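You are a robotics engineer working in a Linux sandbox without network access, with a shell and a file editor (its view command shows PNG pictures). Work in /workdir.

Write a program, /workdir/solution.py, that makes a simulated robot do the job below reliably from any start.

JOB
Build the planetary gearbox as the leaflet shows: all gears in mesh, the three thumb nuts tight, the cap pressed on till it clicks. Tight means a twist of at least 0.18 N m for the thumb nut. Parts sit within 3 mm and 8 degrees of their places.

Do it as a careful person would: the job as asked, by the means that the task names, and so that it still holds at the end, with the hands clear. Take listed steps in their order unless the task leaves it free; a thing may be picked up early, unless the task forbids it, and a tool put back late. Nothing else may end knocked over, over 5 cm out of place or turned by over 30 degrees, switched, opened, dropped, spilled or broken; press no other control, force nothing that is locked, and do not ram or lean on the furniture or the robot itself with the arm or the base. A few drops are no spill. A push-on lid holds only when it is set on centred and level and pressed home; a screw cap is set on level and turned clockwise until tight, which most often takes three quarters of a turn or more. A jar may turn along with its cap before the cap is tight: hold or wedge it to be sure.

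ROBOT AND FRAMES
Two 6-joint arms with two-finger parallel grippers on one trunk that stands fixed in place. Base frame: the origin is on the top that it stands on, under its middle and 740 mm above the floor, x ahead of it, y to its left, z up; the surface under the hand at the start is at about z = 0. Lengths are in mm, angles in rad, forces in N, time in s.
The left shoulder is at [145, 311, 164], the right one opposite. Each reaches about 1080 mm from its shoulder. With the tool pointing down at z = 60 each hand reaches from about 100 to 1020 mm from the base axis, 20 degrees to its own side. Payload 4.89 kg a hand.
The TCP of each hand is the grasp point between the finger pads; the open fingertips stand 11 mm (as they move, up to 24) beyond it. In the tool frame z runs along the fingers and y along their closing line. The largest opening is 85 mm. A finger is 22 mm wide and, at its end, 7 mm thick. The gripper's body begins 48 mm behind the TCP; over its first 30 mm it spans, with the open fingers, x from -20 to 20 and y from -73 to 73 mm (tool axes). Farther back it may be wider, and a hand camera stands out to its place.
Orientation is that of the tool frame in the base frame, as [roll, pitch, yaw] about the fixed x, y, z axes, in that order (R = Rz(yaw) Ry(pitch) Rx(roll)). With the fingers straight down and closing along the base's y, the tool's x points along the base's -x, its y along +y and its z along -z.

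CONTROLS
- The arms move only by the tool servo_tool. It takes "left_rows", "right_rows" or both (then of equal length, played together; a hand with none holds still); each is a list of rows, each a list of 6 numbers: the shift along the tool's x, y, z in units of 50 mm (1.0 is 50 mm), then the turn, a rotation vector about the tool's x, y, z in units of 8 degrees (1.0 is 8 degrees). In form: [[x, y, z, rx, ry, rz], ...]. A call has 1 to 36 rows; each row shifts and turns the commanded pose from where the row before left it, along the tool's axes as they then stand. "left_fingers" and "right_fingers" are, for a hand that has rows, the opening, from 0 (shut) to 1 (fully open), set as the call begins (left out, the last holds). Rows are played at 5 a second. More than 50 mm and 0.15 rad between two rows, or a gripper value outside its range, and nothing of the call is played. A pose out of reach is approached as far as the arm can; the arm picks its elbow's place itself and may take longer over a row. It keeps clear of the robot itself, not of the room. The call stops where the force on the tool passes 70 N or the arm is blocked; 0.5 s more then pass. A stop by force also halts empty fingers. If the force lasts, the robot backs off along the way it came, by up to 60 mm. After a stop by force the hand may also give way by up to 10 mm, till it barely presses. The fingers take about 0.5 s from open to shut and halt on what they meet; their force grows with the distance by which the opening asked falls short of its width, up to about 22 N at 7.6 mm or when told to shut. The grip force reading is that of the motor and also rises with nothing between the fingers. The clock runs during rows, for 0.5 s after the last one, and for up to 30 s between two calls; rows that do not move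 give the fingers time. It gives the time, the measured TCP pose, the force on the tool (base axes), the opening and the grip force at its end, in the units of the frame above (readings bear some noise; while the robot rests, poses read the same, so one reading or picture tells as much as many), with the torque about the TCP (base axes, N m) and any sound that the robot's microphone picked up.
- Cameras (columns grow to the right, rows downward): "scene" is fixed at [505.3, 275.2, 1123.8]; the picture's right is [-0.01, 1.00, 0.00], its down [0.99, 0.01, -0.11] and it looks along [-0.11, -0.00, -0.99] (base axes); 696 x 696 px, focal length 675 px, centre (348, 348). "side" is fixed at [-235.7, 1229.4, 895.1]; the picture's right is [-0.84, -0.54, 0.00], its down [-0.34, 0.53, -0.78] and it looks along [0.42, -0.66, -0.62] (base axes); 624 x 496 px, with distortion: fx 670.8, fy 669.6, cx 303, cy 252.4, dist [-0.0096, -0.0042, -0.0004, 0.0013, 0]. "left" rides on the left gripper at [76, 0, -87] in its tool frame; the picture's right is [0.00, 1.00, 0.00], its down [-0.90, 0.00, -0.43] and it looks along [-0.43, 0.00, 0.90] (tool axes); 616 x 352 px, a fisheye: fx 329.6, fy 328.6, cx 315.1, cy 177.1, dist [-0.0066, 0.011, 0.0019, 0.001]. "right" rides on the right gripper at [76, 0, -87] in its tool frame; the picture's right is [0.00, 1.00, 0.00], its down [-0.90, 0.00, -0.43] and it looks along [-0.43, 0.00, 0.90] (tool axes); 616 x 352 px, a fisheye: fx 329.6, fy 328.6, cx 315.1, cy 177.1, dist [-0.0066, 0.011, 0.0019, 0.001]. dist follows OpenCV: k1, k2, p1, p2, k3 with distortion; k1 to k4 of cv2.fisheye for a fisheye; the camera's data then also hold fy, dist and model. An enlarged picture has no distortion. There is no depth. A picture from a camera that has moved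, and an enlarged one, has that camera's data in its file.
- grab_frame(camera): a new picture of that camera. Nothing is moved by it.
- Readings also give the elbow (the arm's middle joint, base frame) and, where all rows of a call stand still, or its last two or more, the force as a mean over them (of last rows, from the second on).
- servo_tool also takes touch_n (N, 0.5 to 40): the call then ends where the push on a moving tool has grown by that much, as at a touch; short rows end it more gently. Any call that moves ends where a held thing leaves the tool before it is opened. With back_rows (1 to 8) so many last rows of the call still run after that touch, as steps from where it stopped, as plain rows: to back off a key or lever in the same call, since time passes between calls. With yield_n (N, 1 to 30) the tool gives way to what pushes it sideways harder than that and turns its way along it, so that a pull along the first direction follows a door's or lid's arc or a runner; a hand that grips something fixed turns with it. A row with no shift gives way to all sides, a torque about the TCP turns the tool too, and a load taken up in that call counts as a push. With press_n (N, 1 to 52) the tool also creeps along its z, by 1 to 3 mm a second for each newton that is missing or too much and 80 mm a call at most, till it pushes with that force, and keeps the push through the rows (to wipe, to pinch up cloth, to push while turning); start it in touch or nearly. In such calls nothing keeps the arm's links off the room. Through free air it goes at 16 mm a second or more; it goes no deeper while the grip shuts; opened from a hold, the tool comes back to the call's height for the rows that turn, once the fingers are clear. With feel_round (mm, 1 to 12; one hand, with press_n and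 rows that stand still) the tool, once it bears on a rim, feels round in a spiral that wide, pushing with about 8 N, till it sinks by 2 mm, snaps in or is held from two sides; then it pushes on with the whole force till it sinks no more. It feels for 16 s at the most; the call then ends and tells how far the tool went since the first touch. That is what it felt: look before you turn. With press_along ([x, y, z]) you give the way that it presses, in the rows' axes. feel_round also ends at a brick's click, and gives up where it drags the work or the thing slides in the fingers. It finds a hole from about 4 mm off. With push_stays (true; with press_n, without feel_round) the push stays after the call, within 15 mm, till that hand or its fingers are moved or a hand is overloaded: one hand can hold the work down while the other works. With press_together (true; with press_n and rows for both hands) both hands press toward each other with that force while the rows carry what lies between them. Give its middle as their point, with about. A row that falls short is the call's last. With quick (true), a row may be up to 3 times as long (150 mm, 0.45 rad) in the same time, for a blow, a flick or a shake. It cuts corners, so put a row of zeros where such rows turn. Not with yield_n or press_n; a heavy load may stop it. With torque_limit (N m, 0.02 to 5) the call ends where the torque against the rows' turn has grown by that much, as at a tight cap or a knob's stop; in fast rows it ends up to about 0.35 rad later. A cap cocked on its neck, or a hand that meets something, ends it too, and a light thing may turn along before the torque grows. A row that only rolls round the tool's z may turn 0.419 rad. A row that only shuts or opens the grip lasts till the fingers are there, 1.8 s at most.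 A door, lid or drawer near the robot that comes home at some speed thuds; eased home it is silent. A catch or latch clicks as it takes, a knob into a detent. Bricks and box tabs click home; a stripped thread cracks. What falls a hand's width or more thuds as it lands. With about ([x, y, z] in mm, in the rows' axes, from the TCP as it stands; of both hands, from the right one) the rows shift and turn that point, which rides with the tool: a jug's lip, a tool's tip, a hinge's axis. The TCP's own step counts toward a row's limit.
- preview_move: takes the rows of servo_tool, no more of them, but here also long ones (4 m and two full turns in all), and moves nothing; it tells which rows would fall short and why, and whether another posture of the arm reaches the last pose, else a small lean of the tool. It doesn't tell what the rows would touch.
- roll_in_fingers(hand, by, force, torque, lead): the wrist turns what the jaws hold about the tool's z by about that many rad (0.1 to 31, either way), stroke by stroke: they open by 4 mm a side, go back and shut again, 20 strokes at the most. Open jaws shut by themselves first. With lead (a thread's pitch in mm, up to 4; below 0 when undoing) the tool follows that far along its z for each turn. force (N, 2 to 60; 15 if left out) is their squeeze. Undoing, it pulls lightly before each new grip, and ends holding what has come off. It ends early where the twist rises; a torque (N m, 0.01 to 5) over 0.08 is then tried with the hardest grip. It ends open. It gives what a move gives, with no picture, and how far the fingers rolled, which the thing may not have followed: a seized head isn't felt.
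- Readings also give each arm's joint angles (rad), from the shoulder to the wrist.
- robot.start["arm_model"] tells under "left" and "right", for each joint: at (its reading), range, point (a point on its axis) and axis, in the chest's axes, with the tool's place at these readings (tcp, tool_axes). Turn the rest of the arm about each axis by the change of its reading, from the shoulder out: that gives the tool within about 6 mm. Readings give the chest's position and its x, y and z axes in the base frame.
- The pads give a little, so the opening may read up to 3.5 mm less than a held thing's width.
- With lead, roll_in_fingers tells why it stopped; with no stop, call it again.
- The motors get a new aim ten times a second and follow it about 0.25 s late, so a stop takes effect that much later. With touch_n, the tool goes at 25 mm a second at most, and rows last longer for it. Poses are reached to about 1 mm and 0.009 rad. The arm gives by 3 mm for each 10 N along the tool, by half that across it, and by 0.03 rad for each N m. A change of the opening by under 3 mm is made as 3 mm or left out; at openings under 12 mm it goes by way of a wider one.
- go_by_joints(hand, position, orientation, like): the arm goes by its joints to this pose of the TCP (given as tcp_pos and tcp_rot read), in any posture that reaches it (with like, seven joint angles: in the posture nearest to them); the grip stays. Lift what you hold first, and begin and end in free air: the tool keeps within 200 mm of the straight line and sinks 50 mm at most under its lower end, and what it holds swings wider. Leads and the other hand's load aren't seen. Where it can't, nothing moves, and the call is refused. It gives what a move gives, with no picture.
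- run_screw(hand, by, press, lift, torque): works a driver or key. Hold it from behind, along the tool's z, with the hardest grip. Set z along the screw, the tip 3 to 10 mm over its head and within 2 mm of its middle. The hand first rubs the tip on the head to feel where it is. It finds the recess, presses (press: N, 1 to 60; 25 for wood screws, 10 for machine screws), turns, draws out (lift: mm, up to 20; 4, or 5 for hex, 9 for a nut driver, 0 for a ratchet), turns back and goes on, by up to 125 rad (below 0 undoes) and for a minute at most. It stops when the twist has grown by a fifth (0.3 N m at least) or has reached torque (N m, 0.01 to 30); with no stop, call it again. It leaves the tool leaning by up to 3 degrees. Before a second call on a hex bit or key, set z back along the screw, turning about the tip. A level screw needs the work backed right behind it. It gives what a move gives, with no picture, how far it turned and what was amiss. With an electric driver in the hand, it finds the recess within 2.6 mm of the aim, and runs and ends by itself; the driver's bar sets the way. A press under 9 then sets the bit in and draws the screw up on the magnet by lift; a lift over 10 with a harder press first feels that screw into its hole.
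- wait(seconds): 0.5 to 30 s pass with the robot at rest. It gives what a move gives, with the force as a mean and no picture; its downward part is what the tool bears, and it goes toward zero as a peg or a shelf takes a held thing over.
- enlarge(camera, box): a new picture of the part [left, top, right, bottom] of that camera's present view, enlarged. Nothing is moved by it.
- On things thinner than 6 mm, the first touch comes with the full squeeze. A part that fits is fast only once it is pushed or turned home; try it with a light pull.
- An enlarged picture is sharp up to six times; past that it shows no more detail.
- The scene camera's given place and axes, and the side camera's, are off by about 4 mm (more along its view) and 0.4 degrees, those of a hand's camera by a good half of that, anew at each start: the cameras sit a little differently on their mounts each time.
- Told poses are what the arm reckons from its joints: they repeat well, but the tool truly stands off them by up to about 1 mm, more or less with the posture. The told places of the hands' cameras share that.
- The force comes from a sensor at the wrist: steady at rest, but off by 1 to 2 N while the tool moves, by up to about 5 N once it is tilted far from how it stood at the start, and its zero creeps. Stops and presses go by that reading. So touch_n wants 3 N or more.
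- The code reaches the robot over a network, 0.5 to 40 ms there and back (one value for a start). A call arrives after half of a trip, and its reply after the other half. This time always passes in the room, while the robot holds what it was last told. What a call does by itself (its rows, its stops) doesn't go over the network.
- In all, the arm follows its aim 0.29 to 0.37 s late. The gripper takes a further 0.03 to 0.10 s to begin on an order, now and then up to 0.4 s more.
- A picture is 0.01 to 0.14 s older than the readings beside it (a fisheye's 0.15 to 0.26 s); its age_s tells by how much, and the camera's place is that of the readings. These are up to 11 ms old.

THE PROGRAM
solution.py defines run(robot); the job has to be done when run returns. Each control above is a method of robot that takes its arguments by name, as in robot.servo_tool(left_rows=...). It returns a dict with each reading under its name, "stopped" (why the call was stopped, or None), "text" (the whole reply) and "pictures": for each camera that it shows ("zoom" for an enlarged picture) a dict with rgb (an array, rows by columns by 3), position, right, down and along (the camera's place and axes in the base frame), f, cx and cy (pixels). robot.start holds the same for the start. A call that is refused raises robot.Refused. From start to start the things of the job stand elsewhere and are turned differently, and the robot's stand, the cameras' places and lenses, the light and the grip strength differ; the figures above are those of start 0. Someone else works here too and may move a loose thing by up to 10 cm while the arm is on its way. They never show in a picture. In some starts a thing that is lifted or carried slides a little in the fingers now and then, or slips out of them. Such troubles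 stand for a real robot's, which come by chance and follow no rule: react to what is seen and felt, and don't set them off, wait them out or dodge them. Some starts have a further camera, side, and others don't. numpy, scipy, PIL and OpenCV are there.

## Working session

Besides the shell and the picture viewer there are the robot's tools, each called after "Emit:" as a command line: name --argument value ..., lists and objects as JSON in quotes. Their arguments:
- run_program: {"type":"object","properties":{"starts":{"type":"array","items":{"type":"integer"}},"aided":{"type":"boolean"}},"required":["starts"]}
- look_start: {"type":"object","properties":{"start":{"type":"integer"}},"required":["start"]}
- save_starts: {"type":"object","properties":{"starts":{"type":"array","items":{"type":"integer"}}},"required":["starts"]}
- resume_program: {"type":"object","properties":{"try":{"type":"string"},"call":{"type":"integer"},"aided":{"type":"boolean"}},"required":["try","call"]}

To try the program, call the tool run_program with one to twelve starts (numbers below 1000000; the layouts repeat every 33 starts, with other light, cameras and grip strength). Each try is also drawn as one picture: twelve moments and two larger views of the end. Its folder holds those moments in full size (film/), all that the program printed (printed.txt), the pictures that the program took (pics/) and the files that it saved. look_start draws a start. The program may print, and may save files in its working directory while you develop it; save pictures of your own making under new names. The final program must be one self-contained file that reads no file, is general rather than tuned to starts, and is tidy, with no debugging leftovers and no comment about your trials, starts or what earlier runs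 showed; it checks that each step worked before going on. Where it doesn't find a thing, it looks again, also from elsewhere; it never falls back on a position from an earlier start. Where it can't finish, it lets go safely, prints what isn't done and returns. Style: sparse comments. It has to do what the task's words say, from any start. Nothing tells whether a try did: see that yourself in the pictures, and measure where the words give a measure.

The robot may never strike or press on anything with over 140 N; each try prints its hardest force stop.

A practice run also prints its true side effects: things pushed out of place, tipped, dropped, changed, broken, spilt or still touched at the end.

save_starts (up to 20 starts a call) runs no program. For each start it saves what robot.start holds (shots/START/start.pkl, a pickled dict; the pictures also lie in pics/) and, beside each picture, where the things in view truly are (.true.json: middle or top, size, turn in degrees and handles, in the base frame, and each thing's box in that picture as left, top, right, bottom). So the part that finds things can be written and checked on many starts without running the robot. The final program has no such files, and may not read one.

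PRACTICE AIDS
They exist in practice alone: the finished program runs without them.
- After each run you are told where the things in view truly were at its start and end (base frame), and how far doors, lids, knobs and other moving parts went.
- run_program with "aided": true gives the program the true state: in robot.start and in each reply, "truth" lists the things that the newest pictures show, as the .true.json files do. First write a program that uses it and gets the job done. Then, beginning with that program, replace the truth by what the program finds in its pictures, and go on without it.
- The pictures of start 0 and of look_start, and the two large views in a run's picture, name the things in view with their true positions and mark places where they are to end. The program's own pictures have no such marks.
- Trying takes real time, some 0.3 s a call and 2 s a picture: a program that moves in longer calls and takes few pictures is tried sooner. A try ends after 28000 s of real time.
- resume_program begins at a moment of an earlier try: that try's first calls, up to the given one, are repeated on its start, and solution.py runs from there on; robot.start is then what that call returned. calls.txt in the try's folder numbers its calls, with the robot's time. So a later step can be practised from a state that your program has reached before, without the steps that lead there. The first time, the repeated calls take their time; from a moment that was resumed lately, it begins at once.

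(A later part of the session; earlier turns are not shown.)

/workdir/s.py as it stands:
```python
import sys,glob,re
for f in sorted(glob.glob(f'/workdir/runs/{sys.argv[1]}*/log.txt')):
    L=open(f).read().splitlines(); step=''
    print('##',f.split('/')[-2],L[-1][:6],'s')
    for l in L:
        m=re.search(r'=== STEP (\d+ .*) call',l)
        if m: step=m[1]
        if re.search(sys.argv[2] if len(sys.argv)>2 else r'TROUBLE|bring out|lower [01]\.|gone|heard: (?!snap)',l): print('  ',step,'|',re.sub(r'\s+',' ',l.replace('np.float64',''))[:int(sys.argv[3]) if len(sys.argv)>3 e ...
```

Emit:
run_program --starts '[52,56,74,47,30,31,32,33,37,43,59,44]'

```text
start 52: the program ran to its end; ended at 320 s after 257 calls; force stops 0; side effects: none; picture: runs/021_start52/film.png
truly, at the start (base frame, mm): gearbox base middle [356.0, -67.0, 54.0], turned 27.0 degrees; ring gear middle [144.0, -40.0, 12.0], turned -61.0 degrees; ring gear middle [113.0, 181.0, 12.0], turned 166.0 degrees; output carrier middle [568.0, -398.0, 24.0], turned -90.0 degrees; middle carrier middle [429.0, -365.0, 20.0], turned 7.0 degrees; planet gear middle [503.0, -159.0, 9.0], turned 46.0 degrees; planet gear middle [253.0, -442.0, 9.0], turned -146.0 degrees; planet gear middle [168.0, -264.0, 9.0], turned -147.0 degrees; planet gear middle [254.0, -264.0, 9.0], turned -130.0 degrees; planet gear middle [420.0, -545.0, 9.0], turned -63.0 degrees; planet gear middle [450.0, -285.0, 9.0], turned 35.0 degrees; sun gear middle [483.0, -218.0, 28.0], turned 97.0 degrees; gearbox lid middle [326.0, 198.0, 8.0], turned 133.0 degrees; ball bearing middle [353.0, 323.0, 4.0], turned -11.0 degrees; ball bearing middle [455.0, 150.0, 4.0], turned 105.0 degrees; gearbox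 crank middle [333.0, -454.0, 16.0], turned -179.0 degrees
truly, at the end (base frame, mm): gearbox base middle [356.0, -67.0, 54.0], turned 27.0 degrees; ring gear middle [144.0, -40.0, 12.0], turned -61.0 degrees; ring gear middle [113.0, 181.0, 12.0], turned 166.0 degrees; output carrier middle [568.0, -398.0, 24.0], turned -90.0 degrees; middle carrier middle [429.0, -365.0, 20.0], turned 7.0 degrees; planet gear middle [503.0, -159.0, 9.0], turned 46.0 degrees; planet gear middle [253.0, -442.0, 9.0], turned -146.0 degrees; planet gear middle [168.0, -264.0, 9.0], turned -147.0 degrees; planet gear middle [254.0, -264.0, 9.0], turned -130.0 degrees; planet gear middle [420.0, -545.0, 9.0], turned -63.0 degrees; planet gear middle [450.0, -285.0, 9.0], turned 35.0 degrees; sun gear middle [483.0, -218.0, 28.0], turned 97.0 degrees; gearbox lid middle [326.0, 198.0, 8.0], turned 133.0 degrees; ball bearing middle [353.0, 323.0, 4.0], turned -11.0 degrees; ball bearing middle [367.0, -77.0, 48.0], turned -48.0 degrees; gearbox crank middle [333.0, -454.0, 16.0], turned -179.0 degrees
Stopped because the bearing is not seated. Not fitted: bearing, output carrier, ring, planet, planet, planet, middle carrier, ring, planet, planet, planet, sun, lid, bearing, nut, nut, nut, crank, cap

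start 56: the program ran to its end; ended at 1347 s after 679 calls; force stops 0; side effects: none; picture: runs/021_start56/film.png
truly, at the start (base frame, mm): gearbox base middle [324.0, 12.0, 54.0], turned -91.0 degrees; ring gear middle [299.0, 167.0, 12.0], turned -92.0 degrees; ring gear middle [235.0, 369.0, 12.0], turned 126.0 degrees; output carrier middle [293.0, -144.0, 24.0], turned 127.0 degrees; middle carrier middle [342.0, -330.0, 20.0], turned -100.0 degrees; planet gear middle [319.0, -445.0, 9.0], turned -177.0 degrees; planet gear middle [181.0, -78.0, 9.0], turned 146.0 degrees; planet gear middle [189.0, 75.0, 9.0], turned -57.0 degrees; planet gear middle [519.0, -21.0, 9.0], turned 58.0 degrees; planet gear middle [255.0, -263.0, 9.0], turned 161.0 degrees; planet gear middle [485.0, -298.0, 9.0], turned 158.0 degrees; sun gear middle [517.0, -119.0, 28.0], turned -86.0 degrees; gearbox lid middle [467.0, 299.0, 8.0], turned 33.0 degrees; ball bearing middle [386.0, 423.0, 4.0], turned -102.0 degrees; ball bearing middle [576.0, 429.0, 4.0], turned -100.0 degrees; gearbox crank middle [433.0, -415.0, 16.0], turned -122.0 degrees
truly, at the end (base frame, mm): gearbox base middle [324.0, 14.0, 54.0], turned -94.0 degrees; ring gear middle [326.0, 14.0, 59.0], turned -94.0 degrees; ring gear middle [316.0, 9.0, 83.0], turned 146.0 degrees; output carrier middle [312.0, 15.0, 45.0], turned -93.0 degrees; middle carrier middle [323.0, 21.0, 72.0], turned 148.0 degrees; planet gear middle [335.0, 40.0, 85.0], turned 67.0 degrees; planet gear middle [333.0, -11.0, 61.0], turned -170.0 degrees; planet gear middle [290.0, 16.0, 61.0], turned -79.0 degrees; planet gear middle [334.0, -11.0, 85.0], turned 157.0 degrees; planet gear middle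 [290.0, 16.0, 85.0], turned 127.0 degrees; planet gear middle [336.0, 40.0, 61.0], turned -170.0 degrees; sun gear middle [319.0, 15.0, 104.0], turned 34.0 degrees; gearbox lid middle [316.0, 9.0, 102.0], turned 146.0 degrees; ball bearing middle [319.0, 15.0, 43.0], turned -134.0 degrees; ball bearing middle [319.0, 15.0, 109.0], turned -149.0 degrees; gearbox crank middle [321.0, -1.0, 128.0], turned -85.0 degrees

start 74: the program ran to its end; ended at 1370 s after 678 calls; force stops 0; side effects: none; picture: runs/021_start74/film.png
truly, at the start (base frame, mm): gearbox base middle [216.0, -38.0, 54.0], turned -85.0 degrees; ring gear middle [192.0, 135.0, 12.0], turned -90.0 degrees; ring gear middle [0.0, 228.0, 12.0], turned 173.0 degrees; output carrier middle [213.0, -333.0, 24.0], turned 94.0 degrees; middle carrier middle [332.0, -286.0, 20.0], turned -107.0 degrees; planet gear middle [186.0, -205.0, 9.0], turned -5.0 degrees; planet gear middle [287.0, -513.0, 9.0], turned -82.0 degrees; planet gear middle [218.0, -459.0, 9.0], turned -98.0 degrees; planet gear middle [64.0, 102.0, 9.0], turned 153.0 degrees; planet gear middle [251.0, -156.0, 9.0], turned -123.0 degrees; planet gear middle [55.0, -166.0, 9.0], turned 63.0 degrees; sun gear middle [408.0, -175.0, 28.0], turned -137.0 degrees; gearbox lid middle [366.0, 185.0, 8.0], turned -5.0 degrees; ball bearing middle [319.0, 366.0, 4.0], turned -120.0 degrees; ball bearing middle [435.0, 325.0, 4.0], turned 140.0 degrees; gearbox crank middle [99.0, -297.0, 16.0], turned -38.0 degrees
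truly, at the end (base frame, mm): gearbox base middle [215.0, -38.0, 54.0], turned -85.0 degrees; ring gear middle [216.0, -38.0, 59.0], turned -85.0 degrees; ring gear middle [206.0, -33.0, 83.0], turned 35.0 degrees; output carrier middle [202.0, -39.0, 45.0], turned -86.0 degrees; middle carrier middle [213.0, -32.0, 72.0], turned 154.0 degrees; planet gear middle [226.0, -64.0, 85.0], turned 83.0 degrees; planet gear middle [223.0, -12.0, 85.0], turned -68.0 degrees; planet gear middle [180.0, -41.0, 85.0], turned 173.0 degrees; planet gear middle [223.0, -12.0, 61.0], turned -159.0 degrees; planet gear middle [226.0, -63.0, 61.0], turned 111.0 degrees; planet gear middle [180.0, -41.0, 61.0], turned -129.0 degrees; sun gear middle [210.0, -39.0, 104.0], turned 89.0 degrees; gearbox lid middle [207.0, -45.0, 102.0], turned 155.0 degrees; ball bearing middle [210.0, -39.0, 109.0], turned -115.0 degrees; ball bearing middle [210.0, -39.0, 43.0], turned 146.0 degrees; gearbox crank middle [210.0, -55.0, 128.0], turned -91.0 degrees

start 47: the program ran to its end; ended at 1226 s after 608 calls; force stops 0; side effects: none; picture: runs/021_start47/film.png
truly, at the start (base frame, mm): gearbox base middle [390.0, 19.0, 54.0], turned 152.0 degrees; ring gear middle [188.0, 137.0, 12.0], turned -155.0 degrees; ring gear middle [193.0, 302.0, 12.0], turned 89.0 degrees; output carrier middle [597.0, -298.0, 24.0], turned 78.0 degrees; middle carrier middle [268.0, -256.0, 20.0], turned 5.0 degrees; planet gear middle [94.0, -90.0, 9.0], turned 130.0 degrees; planet gear middle [460.0, -200.0, 9.0], turned 80.0 degrees; planet gear middle [133.0, -202.0, 9.0], turned -132.0 degrees; planet gear middle [125.0, -21.0, 9.0], turned -171.0 degrees; planet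 gear middle [345.0, -373.0, 9.0], turned -36.0 degrees; planet gear middle [371.0, -262.0, 9.0], turned 42.0 degrees; sun gear middle [247.0, -132.0, 28.0], turned 83.0 degrees; gearbox lid middle [448.0, 256.0, 8.0], turned -44.0 degrees; ball bearing middle [312.0, 191.0, 4.0], turned -161.0 degrees; ball bearing middle [293.0, 388.0, 4.0], turned 156.0 degrees; gearbox crank middle [545.0, -404.0, 16.0], turned 40.0 degrees
truly, at the end (base frame, mm): gearbox base middle [389.0, 20.0, 54.0], turned 151.0 degrees; ring gear middle [388.0, 19.0, 59.0], turned 151.0 degrees; ring gear middle [388.0, 30.0, 83.0], turned 31.0 degrees; output carrier middle [395.0, 31.0, 45.0], turned 152.0 degrees; middle carrier middle [396.0, 31.0, 72.0], turned 150.0 degrees; planet gear middle [407.0, -1.0, 61.0], turned -135.0 degrees; planet gear middle [362.0, 25.0, 85.0], turned 48.0 degrees; planet gear middle [407.0, 51.0, 85.0], turned -101.0 degrees; planet gear middle [407.0, -1.0, 85.0], turned -13.0 degrees; planet gear middle [362.0, 24.0, 61.0], turned -72.0 degrees; planet gear middle [406.0, 51.0, 61.0], turned 78.0 degrees; sun gear middle [392.0, 25.0, 104.0], turned -91.0 degrees; gearbox lid middle [388.0, 30.0, 102.0], turned 32.0 degrees; ball bearing middle [391.0, 24.0, 43.0], turned -38.0 degrees; ball bearing middle [392.0, 25.0, 109.0], turned -97.0 degrees; gearbox crank middle [378.0, 33.0, 128.0], turned 150.0 degrees

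start 30: the program ran to its end; ended at 1362 s after 688 calls; force stops 0; side effects: none; picture: runs/021_start30/film.png
truly, at the start (base frame, mm): gearbox base middle [160.0, 0.0, 54.0], turned -98.0 degrees; ring gear middle [292.0, 185.0, 12.0], turned -90.0 degrees; ring gear middle [220.0, 378.0, 12.0], turned 2.0 degrees; output carrier middle [389.0, 69.0, 24.0], turned 91.0 degrees; middle carrier middle [352.0, -94.0, 20.0], turned -54.0 degrees; planet gear middle [401.0, -262.0, 9.0], turned -159.0 degrees; planet gear middle [89.0, -139.0, 9.0], turned -125.0 degrees; planet gear middle [150.0, -200.0, 9.0], turned -108.0 degrees; planet gear middle [323.0, -423.0, 9.0], turned -9.0 degrees; planet gear middle [146.0, -264.0, 9.0], turned 171.0 degrees; planet gear middle [268.0, -166.0, 9.0], turned 129.0 degrees; sun gear middle [441.0, -485.0, 28.0], turned -34.0 degrees; gearbox lid middle [450.0, 240.0, 8.0], turned 80.0 degrees; ball bearing middle [418.0, 405.0, 4.0], turned -79.0 degrees; ball bearing middle [345.0, 361.0, 4.0], turned 23.0 degrees; gearbox crank middle [471.0, -243.0, 16.0], turned 77.0 degrees
truly, at the end (base frame, mm): gearbox base middle [161.0, -3.0, 54.0], turned -99.0 degrees; ring gear middle [152.0, -8.0, 59.0], turned 140.0 degrees; ring gear middle [154.0, 4.0, 83.0], turned 21.0 degrees; output carrier middle [159.0, -10.0, 45.0], turned 20.0 degrees; middle carrier middle [149.0, -1.0, 72.0], turned -101.0 degrees; planet gear middle [176.0, 20.0, 85.0], turned 40.0 degrees; planet gear middle [176.0, 20.0, 61.0], turned 67.0 degrees; planet gear middle [127.0, 4.0, 85.0], turned -140.0 degrees; planet gear middle [127.0, 3.0, 61.0], turned -53.0 degrees; planet gear middle [166.0,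 -31.0, 85.0], turned -110.0 degrees; planet gear middle [167.0, -31.0, 61.0], turned -174.0 degrees; sun gear middle [157.0, -3.0, 104.0], turned 12.0 degrees; gearbox lid middle [152.0, -8.0, 102.0], turned 141.0 degrees; ball bearing middle [157.0, -3.0, 109.0], turned 66.0 degrees; ball bearing middle [156.0, -3.0, 43.0], turned 171.0 degrees; gearbox crank middle [152.0, -18.0, 128.0], turned -107.0 degrees

start 31: the program ran to its end; ended at 1273 s after 632 calls; force stops 0; side effects: none; picture: runs/021_start31/film.png
truly, at the start (base frame, mm): gearbox base middle [303.0, 20.0, 54.0], turned -86.0 degrees; ring gear middle [292.0, 185.0, 12.0], turned -90.0 degrees; ring gear middle [381.0, 352.0, 12.0], turned -25.0 degrees; output carrier middle [262.0, -120.0, 24.0], turned 15.0 degrees; middle carrier middle [363.0, -266.0, 20.0], turned -34.0 degrees; planet gear middle [241.0, -229.0, 9.0], turned -138.0 degrees; planet gear middle [543.0, -265.0, 9.0], turned -7.0 degrees; planet gear middle [156.0, -274.0, 9.0], turned -155.0 degrees; planet gear middle [147.0, -61.0, 9.0], turned 94.0 degrees; planet gear middle [54.0, -73.0, 9.0], turned 79.0 degrees; planet gear middle [503.0, -96.0, 9.0], turned 59.0 degrees; sun gear middle [487.0, -371.0, 28.0], turned 111.0 degrees; gearbox lid middle [448.0, 221.0, 8.0], turned -30.0 degrees; ball bearing middle [69.0, 185.0, 4.0], turned -29.0 degrees; ball bearing middle [603.0, 266.0, 4.0], turned 158.0 degrees; gearbox crank middle [270.0, -337.0, 16.0], turned -102.0 degrees
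truly, at the end (base frame, mm): gearbox base middle [301.0, 21.0, 54.0], turned -87.0 degrees; ring gear middle [303.0, 21.0, 59.0], turned -87.0 degrees; ring gear middle [303.0, 21.0, 83.0], turned -87.0 degrees; output carrier middle [300.0, 27.0, 45.0], turned 153.0 degrees; middle carrier middle [300.0, 27.0, 72.0], turned 153.0 degrees; planet gear middle [313.0, -5.0, 61.0], turned 107.0 degrees; planet gear middle [266.0, 19.0, 85.0], turned 108.0 degrees; planet gear middle [310.0, 47.0, 85.0], turned 47.0 degrees; planet gear middle [267.0, 19.0, 61.0], turned 78.0 degrees; planet gear middle [310.0, 48.0, 61.0], turned -162.0 degrees; planet gear middle [312.0, -4.0, 85.0], turned 167.0 degrees; sun gear middle [296.0, 21.0, 104.0], turned -85.0 degrees; gearbox lid middle [293.0, 15.0, 102.0], turned 153.0 degrees; ball bearing middle [296.0, 21.0, 43.0], turned -147.0 degrees; ball bearing middle [296.0, 21.0, 109.0], turned -168.0 degrees; gearbox crank middle [298.0, 4.0, 128.0], turned -84.0 degrees

start 32: the program ran to its end; ended at 1351 s after 678 calls; force stops 0; side effects: none; picture: runs/021_start32/film.png
truly, at the start (base frame, mm): gearbox base middle [320.0, 100.0, 54.0], turned -90.0 degrees; ring gear middle [98.0, 182.0, 12.0], turned -176.0 degrees; ring gear middle [232.0, 368.0, 12.0], turned -27.0 degrees; output carrier middle [368.0, -50.0, 30.0], turned -90.0 degrees; middle carrier middle [350.0, -364.0, 20.0], turned -86.0 degrees; planet gear middle [451.0, 74.0, 9.0], turned 15.0 degrees; planet gear middle [347.0, -287.0, 9.0], turned -118.0 degrees; planet gear middle [489.0, -308.0, 9.0], turned 41.0 degrees; planet gear middle [273.0, -76.0, 9.0], turned -89.0 degrees; planet gear middle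 [458.0, -48.0, 9.0], turned -98.0 degrees; planet gear middle [229.0, -234.0, 9.0], turned 114.0 degrees; sun gear middle [470.0, -146.0, 28.0], turned 17.0 degrees; gearbox lid middle [419.0, 295.0, 8.0], turned -47.0 degrees; ball bearing middle [427.0, 486.0, 4.0], turned 163.0 degrees; ball bearing middle [635.0, 460.0, 4.0], turned -82.0 degrees; gearbox crank middle [585.0, -79.0, 16.0], turned 82.0 degrees
truly, at the end (base frame, mm): gearbox base middle [319.0, 100.0, 54.0], turned -91.0 degrees; ring gear middle [321.0, 100.0, 59.0], turned -91.0 degrees; ring gear middle [321.0, 100.0, 83.0], turned -91.0 degrees; output carrier middle [318.0, 94.0, 45.0], turned 30.0 degrees; middle carrier middle [318.0, 107.0, 72.0], turned 153.0 degrees; planet gear middle [329.0, 74.0, 61.0], turned -78.0 degrees; planet gear middle [284.0, 100.0, 61.0], turned 44.0 degrees; planet gear middle [330.0, 75.0, 85.0], turned -23.0 degrees; planet gear middle [329.0, 126.0, 61.0], turned -47.0 degrees; planet gear middle [328.0, 127.0, 85.0], turned 128.0 degrees; planet gear middle [284.0, 99.0, 85.0], turned 68.0 degrees; sun gear middle [314.0, 100.0, 104.0], turned -77.0 degrees; gearbox lid middle [311.0, 106.0, 102.0], turned 29.0 degrees; ball bearing middle [314.0, 100.0, 43.0], turned 132.0 degrees; ball bearing middle [314.0, 100.0, 109.0], turned 67.0 degrees; gearbox crank middle [318.0, 84.0, 128.0], turned -77.0 degrees

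start 33: the program ran to its end; ended at 1582 s after 777 calls; force stops 0; side effects: none; picture: runs/021_start33/film.png
truly, at the start (base frame, mm): gearbox base middle [307.0, 279.0, 54.0], turned -91.0 degrees; ring gear middle [224.0, 482.0, 12.0], turned -71.0 degrees; ring gear middle [160.0, 670.0, 12.0], turned 177.0 degrees; output carrier middle [455.0, 352.0, 24.0], turned -24.0 degrees; middle carrier middle [638.0, 72.0, 20.0], turned 86.0 degrees; planet gear middle [470.0, -8.0, 9.0], turned 37.0 degrees; planet gear middle [192.0, 209.0, 9.0], turned 7.0 degrees; planet gear middle [177.0, 295.0, 9.0], turned 50.0 degrees; planet gear middle [485.0, 160.0, 9.0], turned -180.0 degrees; planet gear middle [496.0, 93.0, 9.0], turned 148.0 degrees; planet gear middle [478.0, 252.0, 9.0], turned -109.0 degrees; sun gear middle [138.0, -66.0, 28.0], turned 55.0 degrees; gearbox lid middle [392.0, 495.0, 8.0], turned 171.0 degrees; ball bearing middle [356.0, 609.0, 4.0], turned -177.0 degrees; ball bearing middle [439.0, 605.0, 4.0], turned 7.0 degrees; gearbox crank middle [99.0, 161.0, 16.0], turned -12.0 degrees
truly, at the end (base frame, mm): gearbox base middle [305.0, 279.0, 54.0], turned -92.0 degrees; ring gear middle [297.0, 273.0, 83.0], turned 148.0 degrees; ring gear middle [307.0, 279.0, 59.0], turned -92.0 degrees; output carrier middle [304.0, 272.0, 45.0], turned 28.0 degrees; middle carrier middle [305.0, 273.0, 72.0], turned 29.0 degrees; planet gear middle [316.0, 305.0, 85.0], turned -106.0 degrees; planet gear middle [271.0, 279.0, 85.0], turned 161.0 degrees; planet gear middle [315.0, 253.0, 85.0], turned 129.0 degrees; planet gear middle [315.0, 253.0, 61.0], turned 101.0 degrees; planet gear middle [316.0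, 305.0, 61.0], turned 15.0 degrees; planet gear middle [271.0, 280.0, 61.0], turned 13.0 degrees; sun gear middle [301.0, 279.0, 104.0], turned 153.0 degrees; gearbox lid middle [297.0, 285.0, 102.0], turned 28.0 degrees; ball bearing middle [300.0, 279.0, 43.0], turned 62.0 degrees; ball bearing middle [301.0, 279.0, 109.0], turned -53.0 degrees; gearbox crank middle [302.0, 263.0, 128.0], turned -88.0 degrees

start 37: the program ran to its end; ended at 1368 s after 686 calls; force stops 0; side effects: none; picture: runs/021_start37/film.png
truly, at the start (base frame, mm): gearbox base middle [317.0, 18.0, 54.0], turned -92.0 degrees; ring gear middle [182.0, 213.0, 12.0], turned -153.0 degrees; ring gear middle [256.0, 408.0, 12.0], turned -164.0 degrees; output carrier middle [421.0, 166.0, 24.0], turned 60.0 degrees; middle carrier middle [434.0, -182.0, 20.0], turned -174.0 degrees; planet gear middle [436.0, 62.0, 9.0], turned -79.0 degrees; planet gear middle [323.0, -343.0, 9.0], turned 175.0 degrees; planet gear middle [461.0, -68.0, 9.0], turned -25.0 degrees; planet gear middle [244.0, -222.0, 9.0], turned 126.0 degrees; planet gear middle [323.0, -186.0, 9.0], turned -20.0 degrees; planet gear middle [530.0, -195.0, 9.0], turned 3.0 degrees; sun gear middle [81.0, -152.0, 28.0], turned 62.0 degrees; gearbox lid middle [414.0, 294.0, 8.0], turned 89.0 degrees; ball bearing middle [380.0, 421.0, 4.0], turned -55.0 degrees; ball bearing middle [552.0, 360.0, 4.0], turned 152.0 degrees; gearbox crank middle [168.0, -366.0, 16.0], turned -109.0 degrees
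truly, at the end (base frame, mm): gearbox base middle [318.0, 17.0, 54.0], turned -92.0 degrees; ring gear middle [320.0, 17.0, 59.0], turned -91.0 degrees; ring gear middle [309.0, 12.0, 83.0], turned 149.0 degrees; output carrier middle [317.0, 11.0, 45.0], turned 29.0 degrees; middle carrier middle [317.0, 24.0, 72.0], turned 150.0 degrees; planet gear middle [328.0, 43.0, 85.0], turned -48.0 degrees; planet gear middle [329.0, 43.0, 61.0], turned 13.0 degrees; planet gear middle [328.0, -8.0, 85.0], turned 41.0 degrees; planet gear middle [327.0, -9.0, 61.0], turned -167.0 degrees; planet gear middle [283.0, 18.0, 61.0], turned -77.0 degrees; planet gear middle [283.0, 18.0, 85.0], turned -169.0 degrees; sun gear middle [313.0, 17.0, 104.0], turned -148.0 degrees; gearbox lid middle [320.0, 17.0, 102.0], turned -92.0 degrees; ball bearing middle [314.0, 18.0, 109.0], turned 19.0 degrees; ball bearing middle [313.0, 17.0, 43.0], turned -42.0 degrees; gearbox crank middle [314.0, 1.0, 128.0], turned -89.0 degrees

start 43: the program ran to its end; ended at 1276 s after 610 calls; force stops 0; side effects: none; picture: runs/021_start43/film.png
truly, at the start (base frame, mm): gearbox base middle [320.0, 298.0, 54.0], turned -91.0 degrees; ring gear middle [292.0, 485.0, 12.0], turned -90.0 degrees; ring gear middle [127.0, 640.0, 12.0], turned 29.0 degrees; output carrier middle [165.0, 277.0, 24.0], turned -140.0 degrees; middle carrier middle [346.0, -139.0, 20.0], turned -173.0 degrees; planet gear middle [433.0, 7.0, 9.0], turned -9.0 degrees; planet gear middle [274.0, 156.0, 9.0], turned 92.0 degrees; planet gear middle [64.0, -68.0, 9.0], turned -146.0 degrees; planet gear middle [295.0, 79.0, 9.0], turned -146.0 degrees; planet gear middle [206.0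, -155.0, 9.0], turned 170.0 degrees; planet gear middle [201.0, 146.0, 9.0], turned -16.0 degrees; sun gear middle [552.0, -50.0, 28.0], turned -176.0 degrees; gearbox lid middle [448.0, 521.0, 8.0], turned -30.0 degrees; ball bearing middle [181.0, 444.0, 4.0], turned -19.0 degrees; ball bearing middle [405.0, 684.0, 4.0], turned 120.0 degrees; gearbox crank middle [446.0, 207.0, 16.0], turned -34.0 degrees
truly, at the end (base frame, mm): gearbox base middle [319.0, 299.0, 54.0], turned -93.0 degrees; ring gear middle [311.0, 306.0, 59.0], turned 27.0 degrees; ring gear middle [310.0, 294.0, 83.0], turned 147.0 degrees; output carrier middle [318.0, 306.0, 45.0], turned 147.0 degrees; middle carrier middle [318.0, 293.0, 72.0], turned 26.0 degrees; planet gear middle [327.0, 273.0, 85.0], turned 74.0 degrees; planet gear middle [284.0, 301.0, 61.0], turned -108.0 degrees; planet gear middle [285.0, 301.0, 85.0], turned 75.0 degrees; planet gear middle [328.0, 273.0, 61.0], turned -48.0 degrees; planet gear middle [331.0, 324.0, 85.0], turned -164.0 degrees; planet gear middle [330.0, 324.0, 61.0], turned -167.0 degrees; sun gear middle [315.0, 300.0, 104.0], turned -97.0 degrees; gearbox lid middle [311.0, 305.0, 102.0], turned 27.0 degrees; ball bearing middle [315.0, 299.0, 109.0], turned -94.0 degrees; ball bearing middle [314.0, 300.0, 43.0], turned -89.0 degrees; gearbox crank middle [312.0, 284.0, 128.0], turned -98.0 degrees

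start 59: the program ran to its end; ended at 1408 s after 676 calls; force stops 0; side effects: none; picture: runs/021_start59/film.png
truly, at the start (base frame, mm): gearbox base middle [320.0, -100.0, 54.0], turned -90.0 degrees; ring gear middle [282.0, 81.0, 12.0], turned -84.0 degrees; ring gear middle [221.0, 264.0, 12.0], turned -89.0 degrees; output carrier middle [407.0, -224.0, 24.0], turned 7.0 degrees; middle carrier middle [488.0, -54.0, 20.0], turned 68.0 degrees; planet gear middle [330.0, -361.0, 9.0], turned -113.0 degrees; planet gear middle [550.0, -470.0, 9.0], turned -1.0 degrees; planet gear middle [362.0, -450.0, 9.0], turned -120.0 degrees; planet gear middle [93.0, -295.0, 9.0], turned 13.0 degrees; planet gear middle [226.0, -429.0, 9.0], turned 125.0 degrees; planet gear middle [204.0, -511.0, 9.0], turned 174.0 degrees; sun gear middle [502.0, -264.0, 28.0], turned -37.0 degrees; gearbox lid middle [447.0, 117.0, 8.0], turned -27.0 degrees; ball bearing middle [415.0, 311.0, 4.0], turned 136.0 degrees; ball bearing middle [631.0, 206.0, 4.0], turned 73.0 degrees; gearbox crank middle [100.0, -539.0, 16.0], turned 12.0 degrees
truly, at the end (base frame, mm): gearbox base middle [318.0, -97.0, 54.0], turned -90.0 degrees; ring gear middle [319.0, -97.0, 59.0], turned -90.0 degrees; ring gear middle [309.0, -103.0, 83.0], turned 150.0 degrees; output carrier middle [305.0, -97.0, 45.0], turned -89.0 degrees; middle carrier middle [316.0, -90.0, 72.0], turned 150.0 degrees; planet gear middle [328.0, -122.0, 61.0], turned -14.0 degrees; planet gear middle [283.0, -97.0, 61.0], turned 15.0 degrees; planet gear middle [327.0, -70.0, 61.0], turned 104.0 degrees; planet gear middle [327.0, -122.0, 85.0], turned -15.0 degrees; planet gear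 middle [283.0, -97.0, 85.0], turned -75.0 degrees; planet gear middle [327.0, -71.0, 85.0], turned 74.0 degrees; sun gear middle [313.0, -96.0, 104.0], turned -151.0 degrees; gearbox lid middle [309.0, -102.0, 102.0], turned 150.0 degrees; ball bearing middle [313.0, -97.0, 43.0], turned -63.0 degrees; ball bearing middle [313.0, -96.0, 109.0], turned -123.0 degrees; gearbox crank middle [312.0, -112.0, 128.0], turned -91.0 degrees

start 44: the program ran to its end; ended at 1282 s after 641 calls; force stops 0; side effects: none; picture: runs/021_start44/film.png
truly, at the start (base frame, mm): gearbox base middle [167.0, -37.0, 54.0], turned -7.0 degrees; ring gear middle [259.0, 123.0, 12.0], turned -91.0 degrees; ring gear middle [205.0, 289.0, 12.0], turned -35.0 degrees; output carrier middle [314.0, -168.0, 29.0], turned -150.0 degrees; middle carrier middle [484.0, -419.0, 20.0], turned -178.0 degrees; planet gear middle [436.0, -184.0, 9.0], turned 94.0 degrees; planet gear middle [193.0, -352.0, 9.0], turned -59.0 degrees; planet gear middle [336.0, -494.0, 9.0], turned -148.0 degrees; planet gear middle [412.0, -362.0, 9.0], turned 94.0 degrees; planet gear middle [24.0, -242.0, 9.0], turned -39.0 degrees; planet gear middle [152.0, -530.0, 9.0], turned -58.0 degrees; sun gear middle [45.0, -146.0, 28.0], turned 123.0 degrees; gearbox lid middle [354.0, -21.0, 8.0], turned 87.0 degrees; ball bearing middle [366.0, 316.0, 4.0], turned 144.0 degrees; ball bearing middle [419.0, 242.0, 4.0], turned -39.0 degrees; gearbox crank middle [205.0, -259.0, 16.0], turned 86.0 degrees
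truly, at the end (base frame, mm): gearbox base middle [165.0, -37.0, 54.0], turned -6.0 degrees; ring gear middle [158.0, -45.0, 59.0], turned 113.0 degrees; ring gear middle [165.0, -35.0, 83.0], turned -7.0 degrees; output carrier middle [171.0, -39.0, 45.0], turned 114.0 degrees; middle carrier middle [171.0, -39.0, 72.0], turned 115.0 degrees; planet gear middle [161.0, -72.0, 61.0], turned 129.0 degrees; planet gear middle [140.0, -25.0, 85.0], turned 67.0 degrees; planet gear middle [140.0, -24.0, 61.0], turned -23.0 degrees; planet gear middle [191.0, -30.0, 61.0], turned -81.0 degrees; planet gear middle [191.0, -30.0, 85.0], turned -53.0 degrees; planet gear middle [161.0, -72.0, 85.0], turned 158.0 degrees; sun gear middle [164.0, -42.0, 104.0], turned 117.0 degrees; gearbox lid middle [169.0, -46.0, 102.0], turned -127.0 degrees; ball bearing middle [164.0, -42.0, 109.0], turned 63.0 degrees; ball bearing middle [164.0, -42.0, 43.0], turned 106.0 degrees; gearbox crank middle [180.0, -43.0, 128.0], turned -3.0 degrees
```

```bash
cd /workdir; python3 s.py 021 | cut -c1-220 | head -80
```

```text
## 021_start30  3570  s
   0 bearing |  361 TROUBLE the bearing is not where it was seen
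   0 bearing |  479 TROUBLE the bearing could not be lifted: stopped in row 9 (left hand): the held thing left the tool; the commanded pose is now the measured one
   7 ring |  1112 gone bearing [415.86 405.44 -0. ]
   13 bearing |  1545 bring out bearing left 0.25 [30.91 -8.28 0. ]
   14 nut |  1697 gone cap [ 335.45 -252.14 -0.02]
   14 nut |  2072 TROUBLE the nut is not seated
   14 nut |  2220 TROUBLE the nut is not seated
   15 nut |  2768 TROUBLE the nut is not seated
## 021_start31  3389  s
   4 planet |  821 TROUBLE the planet is not where it was seen
   6 middle carrier |  981 gone cap [ 266.31 -435.72 -0.02]
   15 nut |  2436 TROUBLE the nut is not seated
   16 nut |  2900 TROUBLE the nut is not seated
   17 crank |  3208 gone holder [ 372.49 -152.57 0.03]
## 021_start32  3603  s
   2 ring |  609 TROUBLE the ring does not sit in the fingers as it did
   5 planet |  991 gone nut [175.68 -69.35 0.05]
   13 bearing |  1611 bring out bearing left 1.74 [ 0. -0. 0.]
   14 nut |  2099 TROUBLE the nut is not seated
   15 nut |  2427 TROUBLE the nut is not seated
   15 nut |  2748 TROUBLE the nut is not seated
## 021_start33  4258  s
   1 output carrier |  426 gone cap [330.5 8.81 -0.01]
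   7 ring |  1018 TROUBLE the right arm has no clear way
   7 ring |  1018 bring out ring left 0.09 [ 5.47 15.04 -0. ]
   9 planet |  1245 gone nut [141.08 10.71 -0.03]
   12 lid |  1585 lower 0.8 left [ 0.02 -0.1 0.06]
   14 nut |  2042 TROUBLE the nut is not seated
   14 nut |  2139 TROUBLE the nut is not seated
   14 nut |  2279 TROUBLE the nut is not seated
   15 nut |  2825 TROUBLE the nut is not seated
   15 nut |  2955 TROUBLE the nut is not seated
   15 nut |  3099 TROUBLE the nut is not seated
   15 nut |  3245 TROUBLE the nut is not seated
   16 nut |  3755 TROUBLE the nut is not seated
   16 nut |  3908 TROUBLE the nut is not seated
## 021_start37  3652  s
   4 planet |  800 gone planet [ 240.51 -221.87 -0. ]
   11 sun |  1390 play right 36 {} [171.9 -85.8 143.1] err [-89.93 -65.77 -22.39] F [-0.7 0.2 0.3] w 0.0 stopped in row 23 (right hand): the held thing left the t
   11 sun |  1390 TROUBLE the right arm did not get there: stopped in row 23 (right hand): the held thing left the tool; the commanded pose is now the measured on
   13 bearing |  1571 bring out bearing left 0.1 [15.45 -4.14 0. ]
   14 nut |  2096 TROUBLE the nut is not seated
   15 nut |  2338 play right 36 {} [ 453.1 -136.7 183.1] err [ 128.36 -157.13 1.44] F [-0.3 -0.3 0.3] w 0.0 stopped in row 23 (right hand): the held thing left th
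   15 nut |  2338 TROUBLE the right arm did not get there: stopped in row 23 (right hand): the held thing left the tool; the commanded pose is now the measured on
   15 nut |  2803 TROUBLE the nut is not seated
   17 crank |  3402 TROUBLE the right arm cannot make room
   17 crank |  3403 bring out crank right 0.45 [ -0. -48. 0.]
## 021_start43  3334  s
   13 bearing |  1519 bring out bearing left 0.43 [ 0. 48. -0.]
   15 nut |  2508 TROUBLE the nut is not seated
## 021_start44  3229  s
   3 planet |  772 TROUBLE the planet is not where it was seen
   10 planet |  1345 bring out planet right 0.25 [16. 27.71 -0. ]
   15 nut |  2473 TROUBLE the nut is not seated
## 021_start47  3279  s
   5 planet |  912 TROUBLE the planet is not where it was seen
   15 nut |  2496 TROUBLE the nut is not seated
   15 nut |  2518 gone holder [ 375.4 -147.78 0.02]
## 021_start52   895  s
    |  156 gone nut [ 351. -492.15 -0.02]
   0 bearing |  431 TROUBLE the bearing did not go in
   0 bearing |  550 TROUBLE the bearing is not seated
   0 bearing |  589 TROUBLE the bearing is not seated
   0 bearing |  626 TROUBLE the bearing is not seated
   0 bearing |  664 TROUBLE the bearing is not seated
   0 bearing |  698 TROUBLE the bearing is not seated
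   0 bearing |  744 TROUBLE the bearing is not seated
   0 bearing |  780 TROUBLE the bearing is not seated
   0 bearing |  810 TROUBLE the bearing is not seated
   0 bearing |  840 TROUBLE the bearing is not seated
   0 bearing |  865 TROUBLE the bearing is not seated
   0 bearing |  892 TROUBLE the bearing is not seated
## 021_start56  3385  s
   0 bearing |  312 bring out bearing left 0.24 [30.91 -8.28 0. ]
   1 output carrier |  571 gone cap [ 372.85 -237.57 -0. ]
   6 middle carrier |  969 TROUBLE the middle carrier is not where it was seen
   7 ring |  1092 TROUBLE the ring could not be lifted: stopped in row 8 (right hand): the held thing left the tool; the commanded pose is now the measured one
   10 planet |  1354 gone nut [ 115.99 -196.21 -0.01]
   13 bearing |  1564 bring out bearing left 0.36 [32. -0. 0.]
```

```bash
cd /workdir && awk '/=== STEP 0/,0' runs/021_start52/log.txt | grep -v "  play" | cut -c1-230 | head -90
```

```text
  338 === STEP 0 bearing call 97
  338 fetch bearing right [456.   150.47  -0.03] cost 0.25 unavoidable 0.23 [np.float64(0.27), np.float64(3.36), np.float64(0.25), np.float64(0.56)]
  338 travel right [456.   150.47  98.3 ] yaw 0.0 extra 0.0 9
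  347 locate 64 bearing 0.9 0.87 moved [-1.12 -0.12 -0.89] free z -5.0 tilt 3.11 [454.88 150.35  -0.92] -0.05
  355 locate 65 bearing 0.87 0.86 moved [-0.01 -0.1   0.27] free z -2.46 tilt 1.69 [454.87 150.25  -0.65] -0.06
  368 hold 66 bearing 0.87 0.87 [-0.3  -0.08  0.22  0.05 -0.4  -0.  ] [-0.56 -0.09  0.59  0.1  -0.78 -0.  ]
  368 travel right [357.69 -71.77 151.75] yaw 176.39 extra 0.0 36
  416 hold 67 bearing 0.81 0.81 [-0.05 -0.    0.02 -0.03 -0.25  0.  ] [-0.11 -0.    0.1  -0.05 -0.37  0.  ]
  424 gearbox 68 0.83 [358.17 -71.77   0.49] 26.51 moved [-0.01  0.1  -0.09]
  431 TROUBLE the bearing did not go in
  440 travel right [357.5 -72.1 330. ] yaw 180.0 extra 0.0 6
  469 examine 72 side [ 358.88 -672.54   20.  ] [('middle carrier', 0.09)] [ 359.06 -656.31   -0.01] 16.55
  469 travel right [358.17 -71.77 345.  ] yaw 180.0 extra 0.0 1
  492 rummage 74 bearing 0.98 [368.07 -77.54  37.1 ] 12.1
  492 travel right [368.07 -77.54 141.01] yaw 180.0 extra 0.0 7
  515 gearbox 75 0.81 [358.2  -71.82   0.44] 26.55 moved [ 0.02 -0.05 -0.05]
  522 inspect 76 bearing 0.94 [11.45 -5.72 -2.59] 8.42 level -0.0 [0.03 0.26 0.  ]
  538   pushed [-0.1   0.62  5.26] 
  547 gearbox 77 0.79 [358.16 -71.8    0.46] 26.49 moved [-0.04  0.02  0.02]
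  550 inspect 78 bearing 0.96 [ 9.34 -5.57  1.71] 0.91 level 0.04 [ 0.14 -0.03  0.  ]
  550 TROUBLE the bearing is not seated
  555 travel right [367.49 -77.37 144.57] yaw 180.0 extra 0.0 2
  562 gearbox 79 0.83 [358.29 -71.86   0.62] 26.52 moved [ 0.13 -0.06  0.15]
  565 inspect 80 bearing 0.97 [ 9.15 -5.14  1.15] 2.26 level -0.01 [0.11 0.23 0.  ]
  577   pushed [-0.39  0.06  4.88] 
  585 gearbox 81 0.84 [358.09 -71.67   0.42] 26.48 moved [-0.2   0.18 -0.2 ]
  589 inspect 82 bearing 0.96 [ 9.45 -5.42  1.66] 1.65 level 0.05 [ 0.17 -0.13  0.  ]
  589 TROUBLE the bearing is not seated
  594 travel right [367.54 -77.09 144.47] yaw 180.0 extra 0.0 2
  601 gearbox 83 0.83 [358.44 -71.84   0.44] 26.51 moved [ 0.35 -0.17  0.02]
  604 inspect 84 bearing 0.97 [ 9.24 -5.3   0.93] 1.18 level 0.05 [ 0.13 -0.13  0.  ]
  615   pushed [-0.34  0.14  5.16] 
  623 gearbox 85 0.82 [358.37 -71.89   0.7 ] 26.5 moved [-0.07 -0.04  0.27]
  626 inspect 86 bearing 0.96 [ 8.73 -5.46  2.98] 0.84 level 0.02 [0.11 0.11 0.  ]
  626 TROUBLE the bearing is not seated
  630 travel right [367.11 -77.35 146.08] yaw 180.0 extra 0.0 2
  636 gearbox 87 0.83 [358.35 -71.87   0.63] 26.53 moved [-0.02  0.01 -0.08]
  641 inspect 88 bearing 0.97 [ 9.26 -5.08  1.01] 3.03 level -0.0 [0.11 0.06 0.  ]
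  654   pushed [-0.25  0.57  4.87] 
  659 gearbox 89 0.82 [358.34 -71.85   0.69] 26.51 moved [-0.01  0.03  0.06]
  664 inspect 90 bearing 0.96 [ 9.54 -5.67  1.45] 1.06 level 0.04 [0.18 0.05 0.  ]
  664 TROUBLE the bearing is not seated
  668 travel right [367.88 -77.52 144.55] yaw 180.0 extra 0.0 2
  674 gearbox 91 0.82 [358.17 -71.67   0.7 ] 26.56 moved [-0.17  0.18  0.01]
  677 inspect 92 bearing 0.97 [ 9.09 -5.53  1.55] 1.5 level -0.02 [0.11 0.22 0.  ]
  689   pushed [-0.27  0.07  4.7 ] 
  695 gearbox 93 0.83 [358.07 -71.76   0.47] 26.53 moved [-0.1  -0.09 -0.23]
  698 inspect 94 bearing 0.96 [ 8.81 -5.58  2.74] 0.85 level 0.04 [0.22 0.08 0.  ]
  698 TROUBLE the bearing is not seated
  702 travel right [366.89 -77.34 145.62] yaw 180.0 extra 0.0 2
  708 gearbox 95 0.82 [358.21 -71.78   0.54] 26.53 moved [ 0.13 -0.02  0.06]
  712 inspect 96 bearing 0.97 [ 9.17 -5.49  1.32] 1.78 level -0.0 [0.16 0.19 0.  ]
  732   pushed [0.09 0.18 5.16] 
  739 gearbox 97 0.83 [358.09 -71.94   0.6 ] 26.53 moved [-0.11 -0.16  0.07]
  744 inspect 98 bearing 0.96 [ 9.58 -5.55  1.68] 1.33 level 0.03 [ 0.09 -0.08  0.  ]
  744 TROUBLE the bearing is not seated
  751 travel right [367.68 -77.49 144.69] yaw 180.0 extra 0.0 2
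  757 gearbox 99 0.83 [358.48 -71.74   0.5 ] 26.54 moved [ 0.39  0.2  -0.11]
  761 inspect 100 bearing 0.97 [ 9.23 -5.49  1.46] 1.68 level 0.02 [0.2  0.04 0.  ]
  772   pushed [-0.28  0.34  5.  ] 
  777 gearbox 101 0.83 [358.35 -72.02   0.52] 26.48 moved [-0.13 -0.29  0.02]
  780 inspect 102 bearing 0.96 [ 9.09 -5.57  2.62] 0.73 level 0.07 [ 0.23 -0.14  0.  ]
  780 TROUBLE the bearing is not seated
  784 travel right [367.44 -77.6  145.54] yaw 180.0 extra 0.0 2
  789 gearbox 103 0.83 [358.4  -72.01   0.51] 26.52 moved [ 0.05  0.01 -0.01]
  792 inspect 104 bearing 0.97 [ 9.06 -5.44  1.94] 1.4 level 0.01 [0.16 0.1  0.  ]
  803   pushed [-0.6   0.51  4.99] 
  807 gearbox 105 0.84 [358.25 -71.73   0.6 ] 26.5 moved [-0.15  0.28  0.09]
  810 inspect 106 bearing 0.95 [ 8.94 -5.55  3.11] 0.81 level 0.05 [ 0.14 -0.02  0.  ]
  810 TROUBLE the bearing is not seated
  814 travel right [367.19 -77.27 146.11] yaw 180.0 extra 0.0 2
  819 gearbox 107 0.83 [358.5  -71.72   0.5 ] 26.51 moved [ 0.25  0.01 -0.1 ]
  821 inspect 108 bearing 0.97 [ 9.1  -5.56  1.95] 1.37 level 0.01 [0.19 0.01 0.  ]
  831   pushed [-0.4   0.22  5.  ] 
  837 gearbox 109 0.83 [358.31 -71.79   0.58] 26.5 moved [-0.19 -0.07  0.07]
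  840 inspect 110 bearing 0.96 [ 9.05 -5.64  3.07] 0.93 level 0.04 [0.25 0.   0.  ]
  840 TROUBLE the bearing is not seated
  844 travel right [367.36 -77.43 146.05] yaw 180.0 extra 0.0 2
  850 gearbox 111 0.83 [358.37 -71.6    0.56] 26.52 moved [ 0.06  0.19 -0.02]
  853 inspect 112 bearing 0.97 [ 9.55 -5.51  0.97] 2.82 level -0.02 [0.06 0.12 0.  ]
  859   pushed [ 0.33 -0.2   5.14] 
  864 gearbox 113 0.83 [358.65 -71.66   0.53] 26.51 moved [ 0.28 -0.06 -0.03]
  865 inspect 114 bearing 0.95 [ 9.49 -5.69  2.42] 1.03 level 0.05 [ 0.27 -0.14  0.  ]
  865 TROUBLE the bearing is not seated
  868 travel right [368.14 -77.35 145.35] yaw 180.0 extra 0.0 2
  873 gearbox 115 0.83 [358.31 -71.64   0.4 ] 26.52 moved [-0.34  0.02 -0.13]
  876 inspect 116 bearing 0.97 [ 9.54 -5.44  1.55] 2.67 level -0.03 [0.08 0.16 0.  ]
  884   pushed [0.09 0.24 5.2 ] 
  888 gearbox 117 0.83 [358.2  -71.65   0.53] 26.47 moved [-0.11 -0.01  0.13]
  892 inspect 118 bearing 0.95 [ 9.34 -5.67  3.09] 0.85 level 0.06 [0.32 0.01 0.  ]
```

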